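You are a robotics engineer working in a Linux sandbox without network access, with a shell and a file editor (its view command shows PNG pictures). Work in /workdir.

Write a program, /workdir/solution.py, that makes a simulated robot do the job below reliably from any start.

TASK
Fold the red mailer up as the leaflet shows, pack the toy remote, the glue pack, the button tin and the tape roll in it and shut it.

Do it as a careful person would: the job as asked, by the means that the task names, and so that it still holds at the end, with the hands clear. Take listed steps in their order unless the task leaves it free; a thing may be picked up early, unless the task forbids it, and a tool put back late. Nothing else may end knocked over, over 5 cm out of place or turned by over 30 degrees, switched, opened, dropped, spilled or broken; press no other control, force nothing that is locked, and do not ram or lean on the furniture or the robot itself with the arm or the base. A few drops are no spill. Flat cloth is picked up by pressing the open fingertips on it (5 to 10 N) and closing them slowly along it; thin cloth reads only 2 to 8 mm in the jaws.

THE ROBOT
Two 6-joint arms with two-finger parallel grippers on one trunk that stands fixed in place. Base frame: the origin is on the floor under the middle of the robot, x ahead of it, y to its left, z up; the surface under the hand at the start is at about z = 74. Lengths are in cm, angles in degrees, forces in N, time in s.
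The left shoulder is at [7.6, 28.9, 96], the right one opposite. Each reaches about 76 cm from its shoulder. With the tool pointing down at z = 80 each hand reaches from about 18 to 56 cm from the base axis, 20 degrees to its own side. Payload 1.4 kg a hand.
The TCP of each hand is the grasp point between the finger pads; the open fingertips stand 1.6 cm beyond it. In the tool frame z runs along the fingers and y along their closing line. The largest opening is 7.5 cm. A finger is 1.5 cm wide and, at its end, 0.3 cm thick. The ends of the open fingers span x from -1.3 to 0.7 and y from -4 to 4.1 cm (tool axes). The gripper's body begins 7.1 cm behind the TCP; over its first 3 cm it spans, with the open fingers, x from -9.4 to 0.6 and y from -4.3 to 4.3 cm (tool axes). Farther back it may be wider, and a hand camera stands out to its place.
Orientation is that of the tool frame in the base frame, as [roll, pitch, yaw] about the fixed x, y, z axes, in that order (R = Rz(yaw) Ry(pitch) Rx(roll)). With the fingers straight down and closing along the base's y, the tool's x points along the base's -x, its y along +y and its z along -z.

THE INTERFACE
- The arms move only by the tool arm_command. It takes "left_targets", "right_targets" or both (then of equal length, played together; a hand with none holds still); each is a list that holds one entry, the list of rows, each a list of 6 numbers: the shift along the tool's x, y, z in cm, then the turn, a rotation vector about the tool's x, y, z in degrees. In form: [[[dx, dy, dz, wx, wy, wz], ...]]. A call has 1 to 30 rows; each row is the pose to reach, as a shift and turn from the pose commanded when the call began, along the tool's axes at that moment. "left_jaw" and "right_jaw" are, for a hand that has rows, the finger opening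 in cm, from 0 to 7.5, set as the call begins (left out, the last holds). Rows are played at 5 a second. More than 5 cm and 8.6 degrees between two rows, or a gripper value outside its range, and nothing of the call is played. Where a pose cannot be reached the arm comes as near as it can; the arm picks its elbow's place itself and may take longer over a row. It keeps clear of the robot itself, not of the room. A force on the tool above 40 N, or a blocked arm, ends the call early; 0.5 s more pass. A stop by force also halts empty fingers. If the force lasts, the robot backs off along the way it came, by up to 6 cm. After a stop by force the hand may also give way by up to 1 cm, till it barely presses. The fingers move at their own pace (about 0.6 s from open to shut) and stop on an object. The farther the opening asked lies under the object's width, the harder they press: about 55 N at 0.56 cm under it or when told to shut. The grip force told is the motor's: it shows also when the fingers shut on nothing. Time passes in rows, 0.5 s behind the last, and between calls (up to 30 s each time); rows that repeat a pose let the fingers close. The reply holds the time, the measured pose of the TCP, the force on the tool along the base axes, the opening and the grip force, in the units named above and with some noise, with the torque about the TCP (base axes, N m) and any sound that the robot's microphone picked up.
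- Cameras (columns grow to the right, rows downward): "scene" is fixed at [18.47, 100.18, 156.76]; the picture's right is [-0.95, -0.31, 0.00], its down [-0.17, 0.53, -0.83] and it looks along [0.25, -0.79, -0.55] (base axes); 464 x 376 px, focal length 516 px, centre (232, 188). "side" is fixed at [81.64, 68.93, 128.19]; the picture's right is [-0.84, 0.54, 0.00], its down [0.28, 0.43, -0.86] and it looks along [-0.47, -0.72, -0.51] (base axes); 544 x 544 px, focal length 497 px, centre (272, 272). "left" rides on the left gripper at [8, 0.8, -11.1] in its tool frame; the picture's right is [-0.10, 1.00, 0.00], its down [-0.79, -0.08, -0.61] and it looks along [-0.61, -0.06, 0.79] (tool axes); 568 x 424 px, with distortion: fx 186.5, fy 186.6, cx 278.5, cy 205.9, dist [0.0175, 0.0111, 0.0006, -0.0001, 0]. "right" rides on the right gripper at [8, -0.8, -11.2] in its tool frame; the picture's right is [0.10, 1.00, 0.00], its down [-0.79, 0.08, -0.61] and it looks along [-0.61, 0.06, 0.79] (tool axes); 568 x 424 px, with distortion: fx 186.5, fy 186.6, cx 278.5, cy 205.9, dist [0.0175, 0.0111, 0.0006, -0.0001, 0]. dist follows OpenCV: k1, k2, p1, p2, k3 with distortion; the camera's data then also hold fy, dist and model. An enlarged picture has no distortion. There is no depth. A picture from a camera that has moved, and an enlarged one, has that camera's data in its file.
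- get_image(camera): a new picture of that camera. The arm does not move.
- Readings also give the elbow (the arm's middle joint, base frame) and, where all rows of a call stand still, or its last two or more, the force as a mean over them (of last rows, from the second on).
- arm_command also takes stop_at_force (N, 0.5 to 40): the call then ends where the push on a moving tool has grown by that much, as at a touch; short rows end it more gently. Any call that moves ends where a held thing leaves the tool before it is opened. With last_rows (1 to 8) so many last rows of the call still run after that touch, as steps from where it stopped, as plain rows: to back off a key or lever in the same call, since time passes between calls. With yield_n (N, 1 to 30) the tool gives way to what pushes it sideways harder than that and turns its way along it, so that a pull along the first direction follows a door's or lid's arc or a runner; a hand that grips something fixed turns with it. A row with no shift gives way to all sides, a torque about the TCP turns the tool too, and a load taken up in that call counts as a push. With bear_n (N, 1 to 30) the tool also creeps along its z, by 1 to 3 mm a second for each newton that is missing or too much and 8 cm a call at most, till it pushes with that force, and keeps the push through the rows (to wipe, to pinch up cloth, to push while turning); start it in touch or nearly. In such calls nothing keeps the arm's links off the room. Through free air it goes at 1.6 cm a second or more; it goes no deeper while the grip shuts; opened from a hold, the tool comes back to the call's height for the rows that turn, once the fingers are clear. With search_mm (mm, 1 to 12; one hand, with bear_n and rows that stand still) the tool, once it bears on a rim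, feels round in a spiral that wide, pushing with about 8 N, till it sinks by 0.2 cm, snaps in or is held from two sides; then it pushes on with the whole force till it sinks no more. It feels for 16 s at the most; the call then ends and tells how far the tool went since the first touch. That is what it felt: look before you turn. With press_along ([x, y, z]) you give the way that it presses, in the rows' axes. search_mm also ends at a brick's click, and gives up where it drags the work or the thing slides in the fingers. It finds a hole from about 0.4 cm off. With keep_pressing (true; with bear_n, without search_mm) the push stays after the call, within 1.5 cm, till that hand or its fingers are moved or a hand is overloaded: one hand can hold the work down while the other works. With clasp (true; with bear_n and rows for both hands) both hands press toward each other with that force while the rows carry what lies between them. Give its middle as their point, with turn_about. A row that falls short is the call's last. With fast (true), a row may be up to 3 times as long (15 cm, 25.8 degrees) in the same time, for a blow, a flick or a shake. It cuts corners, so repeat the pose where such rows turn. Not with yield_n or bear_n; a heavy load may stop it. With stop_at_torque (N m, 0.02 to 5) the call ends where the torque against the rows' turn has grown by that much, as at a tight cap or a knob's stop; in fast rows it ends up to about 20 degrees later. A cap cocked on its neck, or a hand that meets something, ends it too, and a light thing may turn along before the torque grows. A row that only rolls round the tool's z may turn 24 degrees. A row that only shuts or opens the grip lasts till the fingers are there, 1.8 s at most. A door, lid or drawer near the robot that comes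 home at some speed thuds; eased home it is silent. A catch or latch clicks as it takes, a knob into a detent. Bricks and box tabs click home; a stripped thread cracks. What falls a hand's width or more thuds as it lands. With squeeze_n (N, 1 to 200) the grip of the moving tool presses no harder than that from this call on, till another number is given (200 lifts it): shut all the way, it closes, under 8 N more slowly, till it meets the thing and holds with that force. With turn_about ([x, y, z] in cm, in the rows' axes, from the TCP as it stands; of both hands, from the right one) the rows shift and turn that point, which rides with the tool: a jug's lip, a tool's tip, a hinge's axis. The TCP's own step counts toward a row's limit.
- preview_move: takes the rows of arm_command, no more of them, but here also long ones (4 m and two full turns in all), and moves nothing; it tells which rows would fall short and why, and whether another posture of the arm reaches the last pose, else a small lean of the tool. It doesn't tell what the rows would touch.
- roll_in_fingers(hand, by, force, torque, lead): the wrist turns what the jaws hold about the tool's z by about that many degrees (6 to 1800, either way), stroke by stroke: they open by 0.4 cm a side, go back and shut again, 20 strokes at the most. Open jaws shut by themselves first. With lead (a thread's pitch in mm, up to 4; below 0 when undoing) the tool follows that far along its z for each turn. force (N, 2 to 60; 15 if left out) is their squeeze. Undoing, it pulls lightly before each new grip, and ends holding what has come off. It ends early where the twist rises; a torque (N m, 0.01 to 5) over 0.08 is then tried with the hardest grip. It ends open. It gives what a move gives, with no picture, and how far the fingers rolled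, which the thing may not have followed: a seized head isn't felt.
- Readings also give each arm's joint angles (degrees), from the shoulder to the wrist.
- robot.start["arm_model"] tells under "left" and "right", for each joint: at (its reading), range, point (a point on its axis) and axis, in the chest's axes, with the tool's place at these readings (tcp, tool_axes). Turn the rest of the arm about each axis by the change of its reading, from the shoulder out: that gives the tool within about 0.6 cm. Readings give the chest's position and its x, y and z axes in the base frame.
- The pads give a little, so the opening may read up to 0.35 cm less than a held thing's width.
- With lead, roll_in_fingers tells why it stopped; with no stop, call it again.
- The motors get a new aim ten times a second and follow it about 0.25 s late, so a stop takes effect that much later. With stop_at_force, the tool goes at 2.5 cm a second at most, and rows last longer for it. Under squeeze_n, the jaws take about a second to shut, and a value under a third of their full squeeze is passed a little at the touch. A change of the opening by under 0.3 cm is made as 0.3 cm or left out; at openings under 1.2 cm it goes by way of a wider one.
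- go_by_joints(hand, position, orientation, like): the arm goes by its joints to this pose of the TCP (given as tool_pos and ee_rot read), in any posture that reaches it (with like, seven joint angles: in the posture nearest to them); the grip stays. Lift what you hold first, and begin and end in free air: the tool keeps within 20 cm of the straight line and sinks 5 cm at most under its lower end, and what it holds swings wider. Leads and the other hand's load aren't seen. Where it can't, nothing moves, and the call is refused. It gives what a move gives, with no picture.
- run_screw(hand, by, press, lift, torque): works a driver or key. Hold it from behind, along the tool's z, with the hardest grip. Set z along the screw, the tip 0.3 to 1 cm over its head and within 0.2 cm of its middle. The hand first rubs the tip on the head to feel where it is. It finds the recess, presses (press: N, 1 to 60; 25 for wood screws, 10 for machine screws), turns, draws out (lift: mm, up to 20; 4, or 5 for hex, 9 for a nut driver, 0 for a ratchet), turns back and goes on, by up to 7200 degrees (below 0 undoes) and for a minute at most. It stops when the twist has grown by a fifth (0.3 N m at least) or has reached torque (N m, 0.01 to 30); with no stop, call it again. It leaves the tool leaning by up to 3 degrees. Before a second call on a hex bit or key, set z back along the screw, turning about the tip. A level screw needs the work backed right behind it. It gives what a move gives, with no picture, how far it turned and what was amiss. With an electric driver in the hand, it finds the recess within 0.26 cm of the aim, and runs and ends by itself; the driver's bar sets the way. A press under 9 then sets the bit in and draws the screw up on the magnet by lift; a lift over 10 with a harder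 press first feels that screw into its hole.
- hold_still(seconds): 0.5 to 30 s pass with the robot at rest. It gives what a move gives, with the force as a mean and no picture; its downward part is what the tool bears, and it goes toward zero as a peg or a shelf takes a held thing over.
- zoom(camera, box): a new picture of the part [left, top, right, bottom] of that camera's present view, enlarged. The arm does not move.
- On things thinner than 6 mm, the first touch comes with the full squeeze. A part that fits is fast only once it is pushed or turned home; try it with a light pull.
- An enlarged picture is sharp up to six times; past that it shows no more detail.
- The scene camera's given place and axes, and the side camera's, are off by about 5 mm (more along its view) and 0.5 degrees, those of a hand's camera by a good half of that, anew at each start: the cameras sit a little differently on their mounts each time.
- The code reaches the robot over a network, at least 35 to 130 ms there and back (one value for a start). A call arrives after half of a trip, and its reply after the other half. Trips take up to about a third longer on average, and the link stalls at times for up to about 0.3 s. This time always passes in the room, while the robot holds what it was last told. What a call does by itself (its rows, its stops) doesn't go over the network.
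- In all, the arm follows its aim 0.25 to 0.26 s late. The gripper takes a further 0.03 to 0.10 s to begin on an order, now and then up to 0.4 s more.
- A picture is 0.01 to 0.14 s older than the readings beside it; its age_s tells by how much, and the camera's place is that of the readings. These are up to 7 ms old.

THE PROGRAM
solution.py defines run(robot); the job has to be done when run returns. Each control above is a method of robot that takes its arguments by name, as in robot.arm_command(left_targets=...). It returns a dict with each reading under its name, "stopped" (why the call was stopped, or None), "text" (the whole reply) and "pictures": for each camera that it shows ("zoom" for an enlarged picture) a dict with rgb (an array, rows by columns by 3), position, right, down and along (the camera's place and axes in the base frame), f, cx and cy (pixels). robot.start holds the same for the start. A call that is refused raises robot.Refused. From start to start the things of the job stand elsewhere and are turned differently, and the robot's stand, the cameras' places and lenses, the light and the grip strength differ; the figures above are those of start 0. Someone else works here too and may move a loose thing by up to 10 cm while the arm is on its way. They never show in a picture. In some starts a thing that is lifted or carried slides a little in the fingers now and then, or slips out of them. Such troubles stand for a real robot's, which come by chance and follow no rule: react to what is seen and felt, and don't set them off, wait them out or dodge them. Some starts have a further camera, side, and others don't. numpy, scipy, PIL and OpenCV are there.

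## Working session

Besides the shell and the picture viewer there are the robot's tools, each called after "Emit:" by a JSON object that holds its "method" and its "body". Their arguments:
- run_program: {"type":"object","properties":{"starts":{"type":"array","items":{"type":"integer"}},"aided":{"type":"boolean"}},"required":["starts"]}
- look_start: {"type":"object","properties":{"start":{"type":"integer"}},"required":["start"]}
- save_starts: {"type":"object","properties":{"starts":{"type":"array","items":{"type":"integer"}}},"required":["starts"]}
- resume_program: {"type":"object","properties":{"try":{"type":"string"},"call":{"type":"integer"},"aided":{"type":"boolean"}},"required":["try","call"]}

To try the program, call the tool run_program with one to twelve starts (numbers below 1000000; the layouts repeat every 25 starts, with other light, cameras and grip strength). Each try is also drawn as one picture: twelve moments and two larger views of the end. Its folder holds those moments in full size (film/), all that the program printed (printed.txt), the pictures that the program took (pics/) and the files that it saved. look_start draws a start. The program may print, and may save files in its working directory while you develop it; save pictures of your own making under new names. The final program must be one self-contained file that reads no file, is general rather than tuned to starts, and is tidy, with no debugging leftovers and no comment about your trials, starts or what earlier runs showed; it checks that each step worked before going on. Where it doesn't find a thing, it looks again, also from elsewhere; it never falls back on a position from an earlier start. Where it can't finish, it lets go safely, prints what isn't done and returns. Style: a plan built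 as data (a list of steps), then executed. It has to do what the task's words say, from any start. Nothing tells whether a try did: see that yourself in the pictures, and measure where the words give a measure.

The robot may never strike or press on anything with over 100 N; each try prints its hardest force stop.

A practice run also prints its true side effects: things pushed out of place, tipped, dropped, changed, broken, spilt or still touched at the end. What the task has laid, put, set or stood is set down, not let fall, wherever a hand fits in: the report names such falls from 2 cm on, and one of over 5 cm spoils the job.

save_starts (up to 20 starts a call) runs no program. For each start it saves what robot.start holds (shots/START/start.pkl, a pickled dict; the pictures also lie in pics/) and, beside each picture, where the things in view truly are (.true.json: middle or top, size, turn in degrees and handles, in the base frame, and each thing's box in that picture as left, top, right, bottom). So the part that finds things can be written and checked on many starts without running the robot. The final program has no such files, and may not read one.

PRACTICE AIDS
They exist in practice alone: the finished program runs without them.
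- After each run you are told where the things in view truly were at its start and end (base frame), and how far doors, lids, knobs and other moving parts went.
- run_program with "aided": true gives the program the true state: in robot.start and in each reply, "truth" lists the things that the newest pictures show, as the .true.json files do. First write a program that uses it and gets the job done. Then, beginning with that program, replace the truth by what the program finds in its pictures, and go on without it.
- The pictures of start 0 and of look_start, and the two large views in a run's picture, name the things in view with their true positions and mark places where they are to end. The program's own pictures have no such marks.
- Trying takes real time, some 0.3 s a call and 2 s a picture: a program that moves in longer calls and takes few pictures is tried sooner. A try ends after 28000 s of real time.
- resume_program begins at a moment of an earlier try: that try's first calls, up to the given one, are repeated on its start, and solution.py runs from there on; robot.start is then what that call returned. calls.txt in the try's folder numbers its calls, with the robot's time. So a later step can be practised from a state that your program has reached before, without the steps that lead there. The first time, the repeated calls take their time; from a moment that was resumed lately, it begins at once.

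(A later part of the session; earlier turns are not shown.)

```bash
cd /workdir; ls; wc -l src/*.py dev/*.py; cat src/a_geo.py src/b_box.py
```

```text
dev
pics
runs
shots
solution.py
src
src_old_083
src_old_093
start0
tools
   105 src/a_geo.py
    49 src/b_box.py
   249 src/c_arm.py
   195 src/d_eye.py
   199 src/e_job.py
   414 src/f_fold.py
    80 src/g_goods.py
   150 src/h_pack.py
   120 src/i_shut.py
    91 src/y_plan.py
     5 src/z_run.py
     8 dev/base.py
    69 dev/calfit.py
    24 dev/calmodel.py
   129 dev/dbg.py
    80 dev/dry.py
     2 dev/exp.py
     2 dev/exp_r.py
    15 dev/fric.py
    14 dev/grid.py
    54 dev/lib0.py
    62 dev/model.py
     4 dev/plan.py
    15 dev/q.py
    30 dev/rect.py
     8 dev/sub.py
    11 dev/t1.py
    20 dev/t2.py
    19 dev/t3.py
    13 dev/t4.py
    15 dev/t5.py
     8 dev/t6.py
    33 dev/t7.py
    28 dev/t8.py
    10 dev/t9.py
    11 dev/top.py
    13 dev/top2.py
  2354 total
import cmath
import contextlib
import math
import re

import cv2
import numpy as np
from scipy.optimize import least_squares
from scipy.spatial.transform import Rotation

TABLE = 74.0
SIDES = ('left', 'right')
X, Y, Z = np.eye(3)


# ---------------------------------------------------------------- geometry

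def unit(v):
    v = np.asarray(v, float)
    return v / math.sqrt(v @ v)


def sin(degrees):
    return math.sin(math.radians(degrees))


def cos(degrees):
    return math.cos(math.radians(degrees))


def wrap(degrees, period=360):
    return (degrees + period / 2) % period - period / 2


def rot(axis, degrees):
    return cv2.Rodrigues(unit(axis) * math.radians(degrees))[0]


def rotvec(R):
    return np.degrees(Rotation.from_matrix(R).as_rotvec())


def pose(p, R=None):
    T = np.eye(4)
    T[:3, 3] = p
    if R is not None:
        T[:3, :3] = R
    return T


def about(point, axis, degrees):
    """The turn about a line."""
    R = rot(axis, degrees)
    return pose(point - R @ point, R)


def nudge(x):
    """The pose of a shift and a rotation vector in degrees."""
    return pose(x[:3], cv2.Rodrigues(np.radians(np.asarray(x[3:6], float)))[0])


def inv(T):
    return pose(-T[:3, :3].T @ T[:3, 3], T[:3, :3].T)


def at(T, p):
    return np.asarray(p, float) @ T[:3, :3].T + T[:3, 3]


def aim(z, x):
    """The orientation with this z axis and its x axis nearest to x."""
    z = unit(z)
    x = unit(np.asarray(x, float) - z * np.dot(z, x))
    return np.column_stack([x, np.cross(z, x), z])


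def blend(A, B, s):
    turn = np.radians(rotvec(A[:3, :3].T @ B[:3, :3]))
    return pose(A[:3, 3] + s * (B[:3, 3] - A[:3, 3]), A[:3, :3] @ cv2.Rodrigues(s * turn)[0])


def gap(A, B):
    """Distance and angle between two poses."""
    cosine = (np.trace(A[:3, :3].T @ B[:3, :3]) - 1) / 2
    return np.linalg.norm(A[:3, 3] - B[:3, 3]), math.degrees(math.acos(min(1, max(-1, cosine))))


def near(A, B, distance, angle):
    return all(np.less(gap(A, B), (distance, angle)))


def squared(columns):
    """The rotation matrix nearest to three rounded axes."""
    u, _, v = np.linalg.svd(np.column_stack(columns))
    return u @ v


def on_table(x, y, yaw):
    return pose([x, y, TABLE], rot(Z, yaw))


def heading(T):
    return math.degrees(math.atan2(T[1, 0], T[0, 0]))


# ---------------------------------------------------------------- the mailer
# Mailer frame: the origin lies under the middle of the floor, x points to the right side wall, y to the lid.

CARD = 0.3
STOPS = {'lid': 92, 'tuck': 116, 'back': 95}
# name: (parent, a point of the crease, the crease's axis, outline of the right half or of the right-hand flap)
MIDDLE_PANELS = {
    'floor': (None, None, None, [(10.8, -5.4), (10.8, 5.4)]),
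    'front': ('floor', (0, -5.4), -X, [(0, -10.1), (0.55, -10.25), (0.92, -10.6), (1.06, -11.15), (10.5, -11.15), (10.5, -5.4)]),
    'back': ('floor', (0, 5.4), X, [(10.5, 5.4), (10.5, 11.2)]),
    'lid': ('back', (0, 11.2), X, [(9.68, 11.2), (9.68, 21.67)]),
    'tuck': ('lid', (0, 21.67), X, [(9.2, 21.67), (9.2, 24.7), (8.95, 25.7), (8.2, 26.48), (7.2, 26.75)]),
}
FLAPS = {
    'front ear': ('front', (10.5, 0), -Y, [(10.5, -5.55), (10.5, -11), (12.9, -10.8), (15.35, -9.4), (15.35, -5.95), (15.05, -5.55)]),
    'back ear': ('back', (10.5, 0), -Y, [(10.5, 11), (10.5, 5.55), (15.05, 5.55), (15.35, 5.95), (15.35, 9.4), (12.9, 10.8)]),
    'outer': ('floor', (10.8, 0), -Y, [(10.8, 5.5), (10.8, -5.5), (16.63, -5.5), (16.63, 5.5)]),
    'top': ('outer', (16.63, 0), -Y, [(16.63, 5.13), (16.63, -5.13), (17.3, -5.1), (17.3, 5.1)]),
    'inner': ('top', (17.3, 0), -Y, [(17.3, 5.1), (17.3, -5.1), (22.7, -4.8), (22.7, 4.8)]),
    'wing': ('lid', (9.65, 0), -Y, [(9.68, 20.85), (9.68, 11.35), (10.6, 11.5), (11.6, 12.1), (12.6, 13.05), (13.6, 14.35),
                                   (14.5, 15.8), (14.5, 19.2)]),
}


def build_panels():
    """All panels as name: (parent, crease point, crease axis, anticlockwise outline), parents first."""
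    panels = {}
    for name, (parent, point, axis, half) in MIDDLE_PANELS.items():
        outline = half + [(-u, v) for u, v in half[::-1] if u]
        panels[name] = (parent, point and np.array([*point, CARD / 2]), axis, np.array(outline, float))
    for side, s in (('left', -1), ('right', 1)):
        for name, (parent, point, axis, outline) in FLAPS.items():
            parent = parent if parent in MIDDLE_PANELS else f'{side} {parent}'
            panels[f'{side} {name}'] = (parent, np.array([s * point[0], 0, CARD / 2]), s * axis, np.array(outline)[::s] * (s, 1))
    return panels


PANELS = build_panels()


def panel_poses(place, angles):
    """For each panel the pose that carries it from the flat blank to where it is folded to."""
    poses = {}
    for name, (parent, point, axis, _) in PANELS.items():
        angle = angles.get(name, 0)
        poses[name] = place if parent is None else poses[parent] @ about(point, axis, angle) if angle else poses[parent]
    return poses
```

```bash
cd /workdir; cat src/c_arm.py
```

```text
# ---------------------------------------------------------------- the arms

JOINTS = [0, 1, 3, 4, 5, 6]
PLAY = np.array([0.39, 0.36, 0.25, 0.55, 0.6, 0.65])          # degrees that friction holds a free joint back by
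DRAG = np.array([0.1, 0.11, 0.12, 0.3, 1.0, 0.7])             # and more for each N m that its motor gives
SAG = np.array([0, -0.015, -0.035, -0.1, -0.25, 0])           # degrees it trails by for each N m of the arm's weight
LEAD = np.array([0, 0, 0, 0.45, 0.45, 0.45])                  # rows by which a joint follows later than the shoulder
GIVE = np.degrees(1 / np.array([80, 80, 80, 10, 10, 10.]))     # degrees a joint gives for each N m
FLEX = 0.1 * GIVE                                             # the give that the readings do not show
TIP = np.array([0, 0, 1.6])                                   # between the fingertips, tool frame
FREE = np.zeros(6)                                            # a push: force (N) and moment about TIP (N cm), base axes
USUAL_ERRORS = np.r_[np.zeros(6), 0, 0.09, 0, 0.7, 1.2, 0, np.zeros(12)]


class Failed(Exception):
    """A step did not work."""


def need(condition, complaint):
    if not condition:
        raise Failed(complaint)


def read_pose(reply, side):
    return pose(reply[side + '_tool_pos'], Rotation.from_euler('xyz', reply[side + '_ee_rot'], degrees=True).as_matrix())


def camera_pose(picture):
    return pose(picture['position'], squared([picture['right'], picture['down'], picture['along']]))


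class Linkage:
    """Forward and inverse kinematics of one arm, from the model that the robot gives."""

    def __init__(self, start, side):
        model, chest = start['arm_model'][side], np.array(start['chest position'])
        self.q0 = np.array(model['at'])[JOINTS]
        self.range = np.array(model['range'])[JOINTS]
        self.point = np.array(model['point'])[JOINTS] + chest
        self.axis = np.array([unit(model['axis'][i]) for i in JOINTS])
        self.tool = pose(np.array(model['tcp']) + chest, squared(model['tool_axes']))
        wrist = self.point[5] + self.axis[5] * (self.axis[5] @ (self.point[4] - self.point[5]))
        self.wrist = at(inv(self.tool), wrist)
        self.roll = self.tool[:3, :3].T @ self.axis[5]
        self.normal = self.axis[1] * np.sign(self.axis[1] @ np.cross(Z, self.point[1] - self.point[0]))
        out = np.cross(self.normal, Z)
        self.azimuth = math.atan2(out[1], out[0])
        plane = [complex((p - self.point[0]) @ out, p[2]) for p in (*self.point[1:4], wrist)]
        self.shoulder, self.links = plane[0], np.diff(plane)
        self.hand = cmath.phase(complex(self.axis[5] @ out, self.axis[5][2]))
        self.swing = math.acos(self.axis[5] @ self.normal)
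        self.signs = np.sign([self.axis[0][2], *(self.axis[1:4] @ self.normal), -np.cross(self.axis[4], self.axis[5]) @ self.normal])

    def forward(self, q):
        """The tool's pose, and a point and the direction of each joint's axis."""
        R, shift, points, axes = np.eye(3), np.zeros(3), [], []
        for axis, point, angle in zip(self.axis, self.point, np.radians(q - self.q0)):
            points.append(R @ point + shift)
            axes.append(R @ axis)
            R = R @ cv2.Rodrigues(axis * angle)[0]
            shift = points[-1] - R @ point
        return pose(shift, R) @ self.tool, np.array(points), np.array(axes)

    def inverse(self, T):
        """Joint angles for a pose, and the margin (degrees) to the nearest limit, below zero if out of reach."""
        wrist, roll = at(T, self.wrist) - self.point[0] * (1, 1, 0), T[:3, :3] @ self.roll
        azimuth = math.atan2(wrist[1], wrist[0])
        c, s = math.cos(azimuth), math.sin(azimuth)
        pitch = self.hand - cmath.phase(complex(roll[0] * c + roll[1] * s, roll[2]))
        upper, fore, last = self.links
        span = complex(wrist[0] * c + wrist[1] * s, wrist[2]) - last * cmath.exp(-1j * pitch) - self.shoulder
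        cosine = (abs(span) ** 2 - abs(upper) ** 2 - abs(fore) ** 2) / (2 * abs(upper) * abs(fore))
        elbow = cmath.phase(fore / upper) + math.acos(min(0.985, max(-1, cosine)))
        lift = cmath.phase((upper + fore * cmath.exp(-1j * elbow)) / span)
        swing = math.acos(min(1, max(-1, roll[1] * c - roll[0] * s))) - self.swing
        turns = np.array([azimuth - self.azimuth, lift, elbow, pitch - lift - elbow, swing])
        R = cv2.Rodrigues(Z * turns[0])[0] @ cv2.Rodrigues(self.normal * pitch)[0]
        R = R @ cv2.Rodrigues(self.axis[4] * self.signs[4] * swing)[0]
        rest = R.T @ T[:3, :3] @ self.tool[:3, :3].T
        spin = math.atan2(np.array([rest[2, 1] - rest[1, 2], rest[0, 2] - rest[2, 0], rest[1, 0] - rest[0, 1]]) @ self.axis[5],
                          np.trace(rest) - 1)
        q = wrap(self.q0 + np.degrees(np.append(turns * self.signs, spin)))
        return q, min(np.min(q - self.range[:, 0]), np.min(self.range[:, 1] - q), 100 * (0.985 - cosine))

    def halfway(self, A, B):
        """The pose between two others, turned the way round that the joints allow."""
        turned = self.forward((self.inverse(A)[0] + self.inverse(B)[0]) / 2)[0]
        return pose((A + B)[:3, 3] / 2, turned[:3, :3])


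def joint_torques(points, axes, where, force):
    """Torque (N m) on each joint from a force at a place."""
    arm = where - points
    return (axes[:, 0] * (arm[:, 1] * force[2] - arm[:, 2] * force[1]) + axes[:, 1] * (arm[:, 2] * force[0] - arm[:, 0] * force[2])
            + axes[:, 2] * (arm[:, 0] * force[1] - arm[:, 1] * force[0])) / 100


def weight_torques(T, points, axes):
    """Torque on each joint from the arm's own weight."""
    masses = (((points[1] + points[2]) / 2, 1.2, 1), ((points[2] + points[3]) / 2, 0.9, 2), (points[4], 0.8, 3),
              (at(T, [-4.4, 0, -9]), 0.7, 5))
    return sum(joint_torques(points, axes, centre, -9.8 * mass * Z) * (np.arange(6) <= last) for centre, mass, last in masses)


def body_room(T):
    """How far the hand's camera and wrist stay from the robot's trunk, and from the posts under its shoulders."""
    x, y, z = at(T, [(10, 1.9, -13.4), (10, -1.9, -13.4), (10, 1.9, -10.6), (10, -1.9, -10.6), (-4.4, 0, -19.7)]).T
    return np.maximum(x - 16.8, z - 86.3).min(), np.hypot(x - 6, abs(y) - 30).min() - 5.5


class Arm(Linkage):
    """One arm: its readings, what it was last told, and how its true pose departs from the readings."""

    def __init__(self, start, side):
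        super().__init__(start, side)
        self.side, self.sign = side, 1 if side == 'right' else -1
        self.errors = USUAL_ERRORS                            # joint offsets, joint flex, camera mount, arm mount
        self.read_in(start)
        self.mount = inv(self.read) @ camera_pose(start['pictures'][side])
        self.heading, self.play, self.told = np.zeros(6), 2 * PLAY, self.read
        self.goal, self.push, self.planned = self.now(), FREE, self.q

    def read_in(self, reply):
        self.q = np.array(reply[self.side + '_joint angles'])[JOINTS]
        self.read = read_pose(reply, self.side)
        self.width = reply[self.side + '_gripper_width']

    def true_pose(self, q, errors, load=0):
        """Where the tool is at these joint readings, under a load given as joint torques."""
        bent = q + errors[:6] + errors[6:12] * weight_torques(*self.forward(q)) + FLEX * load
        middle = pose([42, 0, TABLE])
        return middle @ nudge(errors[18:]) @ inv(middle) @ self.forward(bent)[0]

    def load(self):
        """Torque on each joint from what the tool touches, as far as it exceeds the joint's friction."""
        lag = self.inverse(self.read)[0] - self.inverse(self.told)[0]
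        return (lag - np.clip(lag, -self.play, self.play)) / GIVE

    def now(self):
        return self.true_pose(self.q, self.errors, self.load()) @ inv(self.forward(self.q)[0]) @ self.read

    def solve(self, goal, push=FREE):
        """Joint readings at which the tool is truly at goal while it pushes, the torques of that push, and the margin."""
        q, margin = self.inverse(goal)
        for _ in range(2):
            T, points, axes = self.forward(q)
            torques = joint_torques(points, axes, at(T, TIP), push[:3]) + axes @ push[3:] / 100
            q, margin = self.inverse(T @ inv(self.true_pose(q, self.errors, -torques)) @ goal)
        return q, torques, margin

    def orders(self, aims):
        """The poses to tell for a run of aims, with the slow wrist joints led ahead."""
        aimed, q = np.array(aims).transpose(1, 0, 2)
        aimed = aimed + LEAD * np.diff(q, axis=0, append=q[-1:])
        poses = [self.forward(row)[0] for row in np.clip(aimed, self.range[:, 0] + 2.5, self.range[:, 1] - 2.5)]
        return [pose(max(0, 0.5 - body_room(T)[0]) * unit(X + Z) * 1.4) @ T for T in poses]


class Rig:
    """Moves the arms to true poses, making up for friction, sag and the give of the joints."""

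    def __init__(self, robot):
        self.robot = robot
        self.arms = {side: Arm(robot.start, side) for side in SIDES}
        self.clicks, self.astray = 0, set()                   # clicks heard, and the arms that fell short of a row

    def call(self, name, **arguments):
        reply = getattr(self.robot, name)(**arguments)
        if 'left_tool_pos' in reply:
            for arm in self.arms.values():
                arm.read_in(reply)
        self.clicks += reply['text'].count('click')
        return reply

    def wait(self, seconds):
        self.call('hold_still', seconds=seconds)

    def rejoin(self, side):
        """After a row that fell short, sends the arm to where it is, so that its commanded pose is known again."""
        arm = self.arms[side]
        if side in self.astray:
            T = arm.read
            self.call('go_by_joints', hand=side, position=T[:3, 3].tolist(), like=np.insert(arm.q, 2, 0).tolist(),
                      orientation=Rotation.from_matrix(T[:3, :3]).as_euler('xyz', degrees=True).tolist())
            arm.told, arm.goal = T, arm.now()
            self.astray.remove(side)

    def move(self, paths, jaws=None, step=3.0, turn=7.0, hold=0, **options):
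        """Plays paths {side: [pose or (pose, push)]} together and eases into their ends."""
        legs = {}
        for side, path in paths.items():
            arm, path = self.arms[side], path if isinstance(path, list) else [path]
            legs[side] = [(arm.goal, arm.push)] + [p if isinstance(p, tuple) else (p, FREE) for p in path]
            if not arm.push.any():
                arm.planned = arm.q
        count = max(map(len, legs.values()))
        legs = {side: path + path[-1:] * (count - len(path)) for side, path in legs.items()}
        rows = {side: [] for side in paths}
        for i in range(count - 1):
            sizes = np.array([(*gap(path[i][0], path[i + 1][0]), np.linalg.norm((path[i][1] - path[i + 1][1])[:3]))
                              for path in legs.values()])
            parts = max(1, math.ceil((sizes / (step, turn, 5)).max() - 1e-6))
            shares = list(np.arange(1, parts + 1) / parts)
            if i == count - 2 and (sizes[:, :2] / parts > (0.7, 2.5)).any():
                shares[-1:] = 1 - 0.4 / parts, 1 - 0.1 / parts, 1
            for side, path in legs.items():
                (A, a), (B, b) = path[i:i + 2]
                rows[side] += [self.row(self.arms[side], blend(A, B, s), a + s * (b - a)) for s in shares]
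        for side, width in (jaws or {}).items():
            options[side + '_jaw'] = float(width)
        self.play({side: self.arms[side].orders(aims + aims[-1:] * hold) for side, aims in rows.items()}, options)

    def row(self, arm, goal, push):
        """The joint readings to aim at so that the arm comes to goal and pushes there, and those it will then have."""
        q, torques, arm.margin = arm.solve(goal, push)
        arm.heading = np.clip(arm.heading + (q - arm.planned) / 0.15, -1, 1)
        weight = weight_torques(*arm.forward(q))
        arm.goal, arm.push, arm.planned, arm.play = goal, push, q, PLAY + DRAG * abs(torques - weight)
        return q + GIVE * torques + arm.play * arm.heading + SAG * weight, q

    def play(self, poses, options):
        rows = {side: [self.arms[side].told] for side in poses}
        for targets in zip(*poses.values()):
            sizes = [gap(done[-1], target) for done, target in zip(rows.values(), targets)]
            parts = max(1, math.ceil((np.array(sizes) / (4.8, 8.4)).max()))
            for done, target in zip(rows.values(), targets):
                done += [blend(done[-1], target, s) for s in np.arange(1, parts + 1) / parts]
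        count = len(next(iter(rows.values())))
        for first in range(1, count, 30):
            arguments = dict(options)
            for side, path in rows.items():
                arm = self.arms[side]
                shifts = [inv(arm.told) @ T for T in path[first:first + 30]]
                arguments[side + '_targets'] = [[[*D[:3, 3].tolist(), *rotvec(D[:3, :3]).tolist()] for D in shifts]]
                arm.told = path[first:first + 30][-1]
            reply = self.call('arm_command', **arguments)
            short = 'out of reach' in reply['text']
            if reply['stopped'] and 'left the tool' in reply['text'] and not short:
                row = min(first + int(re.search(r'row (\d+)', reply['text'])[1]) - 1, count - 1)
                rest = {side: rows[side][row:] if side in rows else [arm.told] * (count - row) for side, arm in self.arms.items()}
                for arm in self.arms.values():
                    arm.told = arm.read
                return self.play(rest, options)
            if reply['stopped'] or short:
                for arm in map(self.arms.get, SIDES if reply['stopped'] else rows):
                    arm.told = arm.read
                    arm.goal, arm.push, arm.planned = arm.now(), FREE, arm.q
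                self.astray = set() if reply['stopped'] else self.astray | set(rows)
                raise Failed('an arm was stopped on its way')
```

```bash
cd /workdir; cat src/d_eye.py src/e_job.py
```

```text
# ---------------------------------------------------------------- seeing the mailer

def trace_rim(step=0.6):
    """Points along the outlines of all panels, the panel of each, and whether it lies clear of the corners."""
    points, owners, straight = [], [], []
    for owner, (_, _, _, outline) in enumerate(PANELS.values()):
        for a, b in zip(outline, np.roll(outline, -1, 0)):
            count = max(1, round(np.linalg.norm(b - a) / step))
            points += [a + (b - a) * i / count for i in range(count)]
            owners += [owner] * count
            straight += [i > 0 for i in range(count)]
    return np.array(points), np.array(owners), np.array(straight)


RIM, OWNER, STRAIGHT = trace_rim()
PANEL_STARTS = np.flatnonzero(np.diff(OWNER)) + 1


def rim_points(place, angles, eye):
    """The outline points of a mailer, on those faces of its panels that are turned to the eye."""
    T = np.array(list(panel_poses(place, angles).values()))[OWNER]
    lift = CARD * (((eye - T[:, :3, 3]) * T[:, :3, 2]).sum(1) > 0)
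    return T[:, :3, 3] + T[:, :3, 0] * RIM[:, :1] + T[:, :3, 1] * RIM[:, 1:] + T[:, :3, 2] * lift[:, None]


def sample(image, pixels, outside=0):
    """Values of an image at an array of pixel positions with two or three axes."""
    grid = np.clip(pixels - 0.5, -9, 9999).astype(np.float32).reshape(len(pixels), -1, 2)
    values = cv2.remap(image, grid[..., 0], grid[..., 1], cv2.INTER_LINEAR, borderValue=outside)
    return values.reshape(pixels.shape[:-1] + image.shape[2:])


class View:
    """A picture freed of its distortion, the place of its camera, and where it shows red card."""

    def __init__(self, camera, picture, place):
        self.camera, self.place, rgb = camera, place, picture['rgb']
        self.focal, self.centre = np.array([picture['f'], picture.get('fy', picture['f'])]), np.array([picture['cx'], picture['cy']])
        if np.any(picture.get('dist', 0)):
            lens = np.eye(3)
            lens[[0, 1], [0, 1]], lens[:2, 2] = self.focal, self.centre - 0.5
            rgb = cv2.undistort(rgb, lens, np.asarray(picture['dist'], float))
        self.colour = cv2.GaussianBlur(rgb.astype(np.float32), (0, 0), 0.7)
        red, green, blue = self.colour.transpose(2, 0, 1)
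        self.redness = red - 2 * green + blue
        self.card = np.clip((np.minimum(self.redness, 1.3 * (red - blue)) / (red + 15) - 0.17) / 0.2, 0, 1)
        brightest = self.colour.max(2)
        bright = brightest / np.percentile(brightest, 80) + (brightest - self.colour.min(2)) / (brightest + 15)
        self.clear = np.clip((bright - 0.62) / 0.2, 0, 1).astype(np.float32) * (1 - self.card)   # neither card nor the dark robot
        self.evidence = cv2.resize(self.card - self.clear, None, fx=0.5, fy=0.5, interpolation=cv2.INTER_AREA)

    def project(self, points, place=None):
        """Pixel positions of points, and the size (cm) of a pixel there."""
        seen = at(inv(self.place if place is None else place), points)
        depth = np.maximum(seen[..., 2], 1)
        return self.centre + self.focal * seen[..., :2] / depth[..., None], depth / self.focal[0]

    def on_plane(self, pixels, height):
        """The points of a level plane that these pixels show."""
        rays = np.insert((np.asarray(pixels) - self.centre) / self.focal, 2, 1, -1) @ self.place[:3, :3].T
        return self.place[:3, 3] + rays * (height - self.place[2, 3]) / np.minimum(rays[..., 2:], -0.02)

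    def silhouette(self, pixels, scale=1):
        mask = np.zeros((self.card if scale == 1 else self.evidence).shape, np.uint8)
        for outline in np.split(np.round((pixels * scale - 0.5) * 8).astype(np.int32), PANEL_STARTS):
            cv2.fillPoly(mask, [outline], 1, shift=3)
        return mask

    def overlap(self, points, place=None):
        """The area (cm2) of red card that a mailer would cover in the picture, less that of other things."""
        pixels, sizes = self.project(points, place)
        return cv2.sumElems(self.evidence * self.silhouette(pixels, 0.5))[0] * 4 * self.project(points.mean(0))[1] ** 2

    def edges(self, points, place, reach):
        """The outline points on the silhouette that have an edge of card within reach (cm); also how many could have one."""
        pixels, sizes = self.project(points, place)
        along = np.roll(pixels, -1, 0) - np.roll(pixels, 1, 0)
        along[PANEL_STARTS - 1], along[-1] = (pixels - np.roll(pixels, 1, 0))[PANEL_STARTS - 1], pixels[-1] - pixels[-2]
        normals = along[:, ::-1] * (1, -1) / (np.linalg.norm(along, axis=1)[:, None] + 1e-9)
        mask = self.silhouette(pixels).astype(np.float32)
        outward = sample(mask, pixels - 3 * normals, np.nan) - sample(mask, pixels + 3 * normals, np.nan)
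        index = np.flatnonzero(STRAIGHT & (abs(outward) > 0.9) & (sizes * self.focal[0] > 4))
        if not len(index):
            return index, np.zeros((0, 2)), np.zeros((0, 2)), index
        pixels, normals = pixels[index], normals[index] * np.sign(outward[index, None])
        span = math.ceil(np.clip(reach / np.median(sizes[index]), 2, 25))
        offsets = np.arange(-span - 3, span + 3.1, 0.5)
        line = pixels[:, None] + offsets[:, None] * normals[:, None]
        redness, card, clear = (sample(image, line) for image in (self.redness, self.card, self.clear))
        fall = redness[:, 4:-8] - redness[:, 8:-4]
        score = fall * (card[:, :-12] > 0.6) * (clear[:, 12:] > 0.5) * np.exp(-0.5 * (offsets[6:-6] / span) ** 2)
        rows, best = np.arange(len(index)), np.clip(score.argmax(1), 1, score.shape[1] - 2)
        before, peak, after = (fall[rows, best + k] for k in (-1, 0, 1))
        offset = offsets[best + 6] + 0.25 * np.clip((before - after) / np.minimum(before - 2 * peak + after, -1e-3), -2, 2)
        found = score[rows, best] > 6
        unhidden = np.minimum(*(card + clear)[:, [2 * span, 2 * span + 12]].T) > 0.5
        return index[found], (pixels + offset[:, None] * normals)[found], normals[found], index[found | unhidden]

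    def misfit(self, points, place, match):
        """How far (cm) the outline lies from the edges that were found for it."""
        index, targets, normals, _ = match
        pixels, sizes = self.project(points[index], place)
        return ((pixels - targets) * normals).sum(1) * sizes


def climb(score, x, steps, rounds=4):
    """Pattern search for the highest score, halving the steps in each round."""
    x, best = np.array(x, float), score(x)
    for moves in np.diag(steps) / 2.0 ** np.arange(rounds)[:, None, None]:
        for _ in range(12):
            before = best
            for move in moves[moves.any(1)]:
                for trial in (x + move, x - move):
                    value = score(trial)
                    if value > best:
                        x, best = trial, value
                        break
            if best == before:
                break
    return x, best


def settle(views, scene, x, spread, reaches=(0.9, 0.5, 0.3)):
    """Fits x to the edges in the views; scene(x) gives for each view the outline points and the camera's place.

    Returns x, the edges' information about it, and the share of the unhidden outline that lies on an edge."""
    guess = np.array(x, float)
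    for reach in reaches:
        matches = [view.edges(*seen, reach) for view, seen in zip(views, scene(x))]

        def misfits(x):
            return np.concatenate([view.misfit(*seen, match) for view, seen, match in zip(views, scene(x), matches)])

        fit = least_squares(lambda x: np.append(np.arcsinh(misfits(x) / (0.25 * reach)) / 2, (x - guess) / spread), x, max_nfev=6)
        x = fit.x
    slopes = fit.jac[:-len(x)]
    return x, slopes.T @ slopes, (abs(misfits(x)) < 0.25).sum() / (sum(len(match[3]) for match in matches) + 10)


def shifted(place, x):
    return place @ pose([x[0], x[1], 0], rot(Z, x[2]))


def fit_mailer(views, place, angles, loose=(), unknown=(), rough=0.5):
    """Finds the mailer near a place, with the angles of its loose panels, of which the unknown ones may be far off.

    Also tells how well the outline agrees with the pictures."""
    free = [*unknown, *(name for name in loose if name not in unknown)]

    def shape(x):
        turned = {name: min(angles.get(name, 0) + turn, STOPS.get(name, 175)) for name, turn in zip(free, x[3:])}
        return shifted(place, x), {**angles, **turned}

    def scene(x):
        return [(rim_points(*shape(x), view.place[:3, 3]), None) for view in views]

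    def score(x):
        points = rim_points(*shape(x), at(place, (0, 0, 99)))
        return sum(view.overlap(points) for view in views) - 0.05 * abs(x[3:]).sum()

    steps = [rough, rough, 3 * rough] + [16 * (name in unknown) for name in free]
    x, best = climb(score, np.zeros(len(steps)), steps, 3 if rough < 1 else 5)
    for leap in np.eye(len(x))[3:3 + len(unknown)]:
        other = max((x + turn * leap for turn in range(-112, 49, 16)), key=score)
        if score(other) > best + 5:
            x, best = climb(score, other, steps, 3 if rough < 1 else 5)
    x, _, agreement = settle(views, scene, x, np.array([1, 1, 3] + [4] * len(free)))
    return *shape(x), agreement


def find_blank(views):
    """The rough place of the flat blank, wherever it lies on the table."""
    cell = 0.8
    xs, ys = np.arange(-15, 105, cell), np.arange(-75, 75, cell)
    ground = np.stack([*np.meshgrid(xs, ys, indexing='ij'), np.full((len(xs), len(ys)), TABLE + CARD)], -1)
    plan = sum(sample(view.card - view.clear, view.project(ground)[0]) for view in views)
    half, best = 40, (-np.inf,)
    for yaw in range(0, 360, 4):
        stencil = np.zeros((2 * half + 1, 2 * half + 1), np.float32)
        for outline in np.split(RIM @ rot(Z, yaw)[:2, :2].T, PANEL_STARTS):
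            cv2.fillPoly(stencil, [np.round(outline[:, ::-1] / cell + half).astype(np.int32)], 1)
        scores = cv2.matchTemplate(plan, stencil, cv2.TM_CCORR)
        i, j = np.unravel_index(scores.argmax(), scores.shape)
        best = max(best, (scores[i, j], xs[i + half], ys[j + half], yaw))
    return on_table(*best[1:])


def sight(view, blank):
    """The place of a camera as seen from the flat blank, the matrix that weighs departures from it, and the agreement."""
    points = rim_points(blank, {}, view.place[:3, 3])
    x, _ = climb(lambda x: view.overlap(points, view.place @ nudge(x)), np.zeros(6), [0, 0, 2, *[500 / view.focal[0]] * 2, 3])
    x, information, agreement = settle([view], lambda x: [(points, view.place @ nudge(x))], x, np.array([2, 2, 2, 3, 3, 3]), (1.4, 0.9, 0.5, 0.3))
    doubt = np.linalg.inv(information + 1e-6 * np.eye(6)) + np.diag([0.05, 0.05, 0.05, 0.15, 0.15, 0.15]) ** 2
    return inv(blank) @ view.place @ nudge(x), np.linalg.inv(np.linalg.cholesky(doubt)), agreement

# ---------------------------------------------------------------- the job's state

OTHER = {'left': 'right', 'right': 'left'}
CAMERAS = ('scene', *SIDES)


class Job(Rig):
    """The robot, and what it knows of the mailer, the table and the goods."""

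    def __init__(self, robot):
        super().__init__(robot)
        self.scene_picture, self.scene_errors = robot.start['pictures']['scene'], np.zeros(6)
        self.place = self.home = on_table(39, 0, -90)         # the mailer's frame, and where it is best worked on
        self.angles, self.loose = {}, set()                   # the folds, and those that are not fixed
        self.room = None                                      # how far each spot of the table is from anything else
        self.holder, self.grip = None, {}                     # the hand that holds the front wall, and where
        self.packed, self.carrier = {}, None                  # the goods in the tray, and the hand that carries one
        self.settled = False                                  # whether the mailer has been brought to its place

    def target(self, side, point, spin=0, tilt=0, pitch=0, tip=TIP, push=(0, 0, 0), moment=(0, 0, 0)):
        """A hand's pose and push, given in the mailer's frame for the right hand and mirrored for the left.

        The hand points down with its camera to the front, is spun about itself, tilted outward and pitched to the front."""
        turn = rot(X, pitch) @ rot(Y, tilt) @ rot(Z, spin)
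        return self.aimed(side, point, turn @ -Z, turn @ -Y, tip, push, moment)

    def aimed(self, side, point, z, x, tip=TIP, push=(0, 0, 0), moment=(0, 0, 0)):
        """As target, with the tool's z and x axes given."""
        sign = self.arms[side].sign
        mirror, tip = np.array([sign, 1, 1]), np.multiply(tip, (1, sign, 1))
        R, force = aim(z * mirror, x * mirror), push * mirror
        moment = moment * mirror * sign + np.cross(R @ (tip - TIP), force)
        return self.place @ pose(point * mirror - R @ tip, R), np.append(self.place[:3, :3] @ force, self.place[:3, :3] @ moment)

    def parked(self, side):
        """Beside the mailer, with a good view of it."""
        return self.target(side, (24, -2, 14), 0, 15, 10)

    def park(self, *sides):
        self.move({side: self.parked(side) for side in sides})

    def view(self, camera, picture=None):
        picture = picture or self.call('get_image', camera=camera)['pictures'][camera]
        if camera == 'scene':
            return View(camera, picture, camera_pose(picture) @ nudge(self.scene_errors))
        arm = self.arms[camera]
        tool = camera_pose(picture) @ inv(arm.mount)
        return View(camera, picture, arm.now() @ inv(arm.read) @ tool @ nudge(arm.errors[12:18]) @ arm.mount)

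    def scene_view(self):
        """The scene camera's picture of the mailer and its surroundings, enlarged."""
        whole = self.view('scene', self.scene_picture)
        pixels, sizes = whole.project(rim_points(self.place, self.angles, whole.place[:3, 3]))
        margin, size = 8 / sizes.mean(), np.array(whole.card.shape[::-1])
        low, high = np.clip(pixels.min(0) - margin, 0, size - 40), np.clip(pixels.max(0) + margin, 40, size)
        picture = self.call('zoom', camera='scene', box=[int(value) for value in (*low, *high)])['pictures']['zoom']
        turn = camera_pose(self.scene_picture)
        return View('scene', picture, turn @ nudge(self.scene_errors) @ inv(turn) @ camera_pose(picture))

    def locate(self, *unknown):
        """Looks where the mailer is and how its loose panels stand; the unknown ones may have turned far."""
        self.loose |= set(unknown) & set(MIDDLE_PANELS)
        views = [self.scene_view(), *map(self.view, SIDES)]
        for rough in (0.5, 4):
            place, angles, agreement = fit_mailer(views, self.place, self.angles, sorted(self.loose), unknown, rough)
            if agreement > 0.6:
                break
        need(agreement > 0.45, 'the mailer is not seen as expected')
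        self.place, self.angles = place, angles
        need(not self.settled or near(place, self.home, 4.5, 12), 'the mailer has been moved')


# ---------------------------------------------------------------- getting ready

LOOKOUTS = [((22, -2, 16), 0, 10, 15), ((14, 6, 8), 0, 32, 0), ((13, -7, 7), 0, 34, -6), ((13, -2, 9), -35, 8, 8),
            ((12, 1, 12), 0, 12, 50), ((12, -4, 9), 40, 5, 20), ((11, -8, 8), 90, 38, 28), ((10, -3, 8), 90, 38, -18),
            ((10, 3, 17), 90, 26, 45), ((30, 2, 16), 45, 0, 20), ((24, -2, 14), 0, 15, 10)]
CELL = 0.5
GROUND = np.stack([*np.meshgrid(np.arange(10, 90, CELL), np.arange(-70, 70, CELL), indexing='ij'), np.full((160, 280), TABLE)], -1)


def calibrate(job, sightings):
    """Fits the blank's place and the errors of the arms and cameras to the sightings; returns their misfits."""
    arm_spread = np.r_[[2] * 6, 0.01, 0.05, 0.1, 0.5, 1, 0.01, [0.3] * 6, [0.15] * 3, [0.2] * 3]
    spread = np.r_[3, 3, 5, 0.5, 0.5, 0.9, 0.5, 0.5, 0.5, 0.4, 0.4, 0.4, 1, 1.5, 0.3, arm_spread, arm_spread]

    def unpack(z):
        shift, scene, trunk, *arms = np.split(z * spread, [3, 9, 15, 39])
        return shifted(job.place, shift), scene, {side: USUAL_ERRORS + own + np.r_[np.zeros(18), trunk] for side, own in zip(SIDES, arms)}

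    def misfits(z):
        blank, scene, errors = unpack(z)
        for camera, given, q, seen, weights in sightings:
            if camera == 'scene':
                place = given @ nudge(scene)
            else:
                arm = job.arms[camera]
                place = arm.true_pose(q, errors[camera]) @ given @ nudge(errors[camera][12:18]) @ arm.mount
            off = inv(blank @ seen) @ place
            yield weights @ np.append(off[:3, 3], rotvec(off[:3, :3]))

    z = least_squares(lambda z: np.concatenate([*misfits(z), z]), np.zeros(len(spread)), loss='soft_l1', f_scale=2, max_nfev=15).x
    sizes = [np.linalg.norm(misfit) for misfit in misfits(z)]
    job.place, job.scene_errors, errors = unpack(z)
    for side, arm in job.arms.items():
        arm.errors = errors[side]
        arm.goal = arm.now()
    return sizes


def map_room(job, views):
    """For each spot of the table, its distance from the table's edge and from all things but the blank."""
    wood, other = np.zeros((2, *GROUND.shape[:2]), np.float32)
    for view in views:
        pixels, sizes = view.project(GROUND)
        weight = sample(view.clear, pixels) * (sizes * view.focal[0] > 4) / np.maximum(sizes, 0.2)
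        tint = np.diff(np.log(sample(view.colour, pixels) + 5), axis=2)
        usual = np.median(tint[(weight > 2) & (np.linalg.norm(GROUND - job.place[:3, 3], axis=2) < 28)], axis=0)
        like = np.linalg.norm(tint - usual, axis=2) < 0.16
        wood += weight * like
        other += weight * ~like
    free = (wood > np.maximum(other, 1)).astype(np.uint8)
    cells = (rim_points(job.place, {}, 99 * Z)[:, 1::-1] - GROUND[0, 0, 1::-1]) / CELL
    for outline in np.split(np.round(cells).astype(np.int32), PANEL_STARTS):
        cv2.polylines(cv2.fillPoly(free, [outline], 1), [outline], True, 1, 3)
    x, y = GROUND[..., 0], GROUND[..., 1]
    votes = np.sign(wood - other) * (x < 42) * (abs(y) < 35)
    edge, slope = max(((edge, slope) for edge in np.arange(12, 42, CELL / 2) for slope in np.arange(-0.1, 0.101, 0.01)),
                      key=lambda line: votes[x > line[0] + line[1] * y].sum())
    job.room = cv2.distanceTransform(cv2.medianBlur(free, 5) * (x > edge + slope * y), cv2.DIST_L2, 5) * CELL


def room_at(job, points):
    return sample(job.room, (points[:, 1::-1] - GROUND[0, 0, 1::-1]) / CELL + 0.5)


def survey(job):
    """Looks at the flat blank from many sides, which shows both where it lies and where the hands truly are."""
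    sightings, views = [], []
    for number, lookout in enumerate(LOOKOUTS):
        blank, job.place = job.place, on_table(39, 0, -90)
        job.move({side: job.target(side, *lookout) for side in SIDES}, dict.fromkeys(SIDES, 0), hold=1)
        pictures = {camera: job.call('get_image', camera=camera)['pictures'][camera] for camera in (SIDES if number else CAMERAS)}
        seen = [job.view(camera, picture) for camera, picture in pictures.items()]
        job.place = blank if number else find_blank(seen)
        for view in seen:
            place, weights, agreement = sight(view, job.place)
            given, arm = camera_pose(pictures[view.camera]), job.arms.get(view.camera)
            if agreement > 0.7:
                given = inv(arm.forward(arm.q)[0]) @ given @ inv(arm.mount) if arm else given
                sightings.append((view.camera, given, arm and arm.q, place, weights))
                views.append((view, place))
        if number == 0:
            need(len(sightings) > 1, 'the blank is not found')
            calibrate(job, sightings)
    misfits = calibrate(job, sightings)
    need(len(sightings) > 1.5 * len(LOOKOUTS) and np.percentile(misfits, 85) < 6, 'the pictures of the blank disagree')
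    for view, place in views:
        view.place = job.place @ place
    map_room(job, [view for view, _ in views])


def best_place(job):
    """The place, square before the robot, where both hands reach all of the blank and it has most room."""
    points = np.array([(u, v, 1.5) for u, v in RIM[::2] if v > -5.6] + [(s * 24, v, 1.5) for s in (-1, 1) for v in (-2, 0, 2)])

    def cost(x, y, yaw):
        crowding = np.maximum(0, points[:, 2] - room_at(job, at(on_table(x, y, yaw), points)))
        return (x - 39) ** 2 + 0.2 * y ** 2 + 0.3 * (yaw + 91.5) ** 2 + 30 * crowding.max() ** 2 + (crowding ** 2).sum()

    places = [(x, y, yaw) for x in np.arange(37.5, 43, 0.5) for y in range(-6, 7) for yaw in (-94, -92, -90, -88)
              if abs(y) + 1.7 * abs(x - 39.2) < 6.6]
    return on_table(*min(places, key=lambda place: cost(*place)))


def square_up(job):
    """Slides the blank with a fingertip of each hand to where it is worked on."""
    job.home, job.settled, pull = best_place(job), False, 3.6
    job.locate()
    for _ in range(6):
        if near(job.place, job.home, 0.6, 2):
            break
        paths, slide, before = {}, job.home @ inv(job.place), job.place
        for side, arm in job.arms.items():
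            v = np.clip(arm.sign * wrap(-90 - heading(job.place)) / 6, -4, 4)
            down, over = (job.target(side, (15, v, height), 0, 10, 5)[0] for height in (CARD, 5))
            way = at(slide @ down, TIP) - at(down, TIP)
            press, drag = np.r_[-7 * Z, 0, 0, 0], np.r_[-7 * Z + pull * unit(way), 0, 0, 0]
            paths[side] = [over, down, (down, press), (down, drag), (slide @ down, drag), (slide @ down, press), slide @ down, slide @ over]
        job.move({side: path[0] for side, path in paths.items()}, dict.fromkeys(SIDES, 0))
        job.move({side: path[1:] for side, path in paths.items()}, step=1)
        job.place = job.home
        job.move({side: job.target(side, (17, 0, 11), 0, 12, 10) for side in SIDES})
        job.locate()
        start, end, goal = (at(place, [(-15, 0, 0), (15, 0, 0)]).ravel() for place in (before, job.place, job.home))
        pull = np.clip(pull + 0.6 * (goal - end) @ unit(goal - start), 1.5, 5.5)
    need(near(job.place, job.home, 1.5, 5), 'the blank does not slide')
    job.settled = True
```

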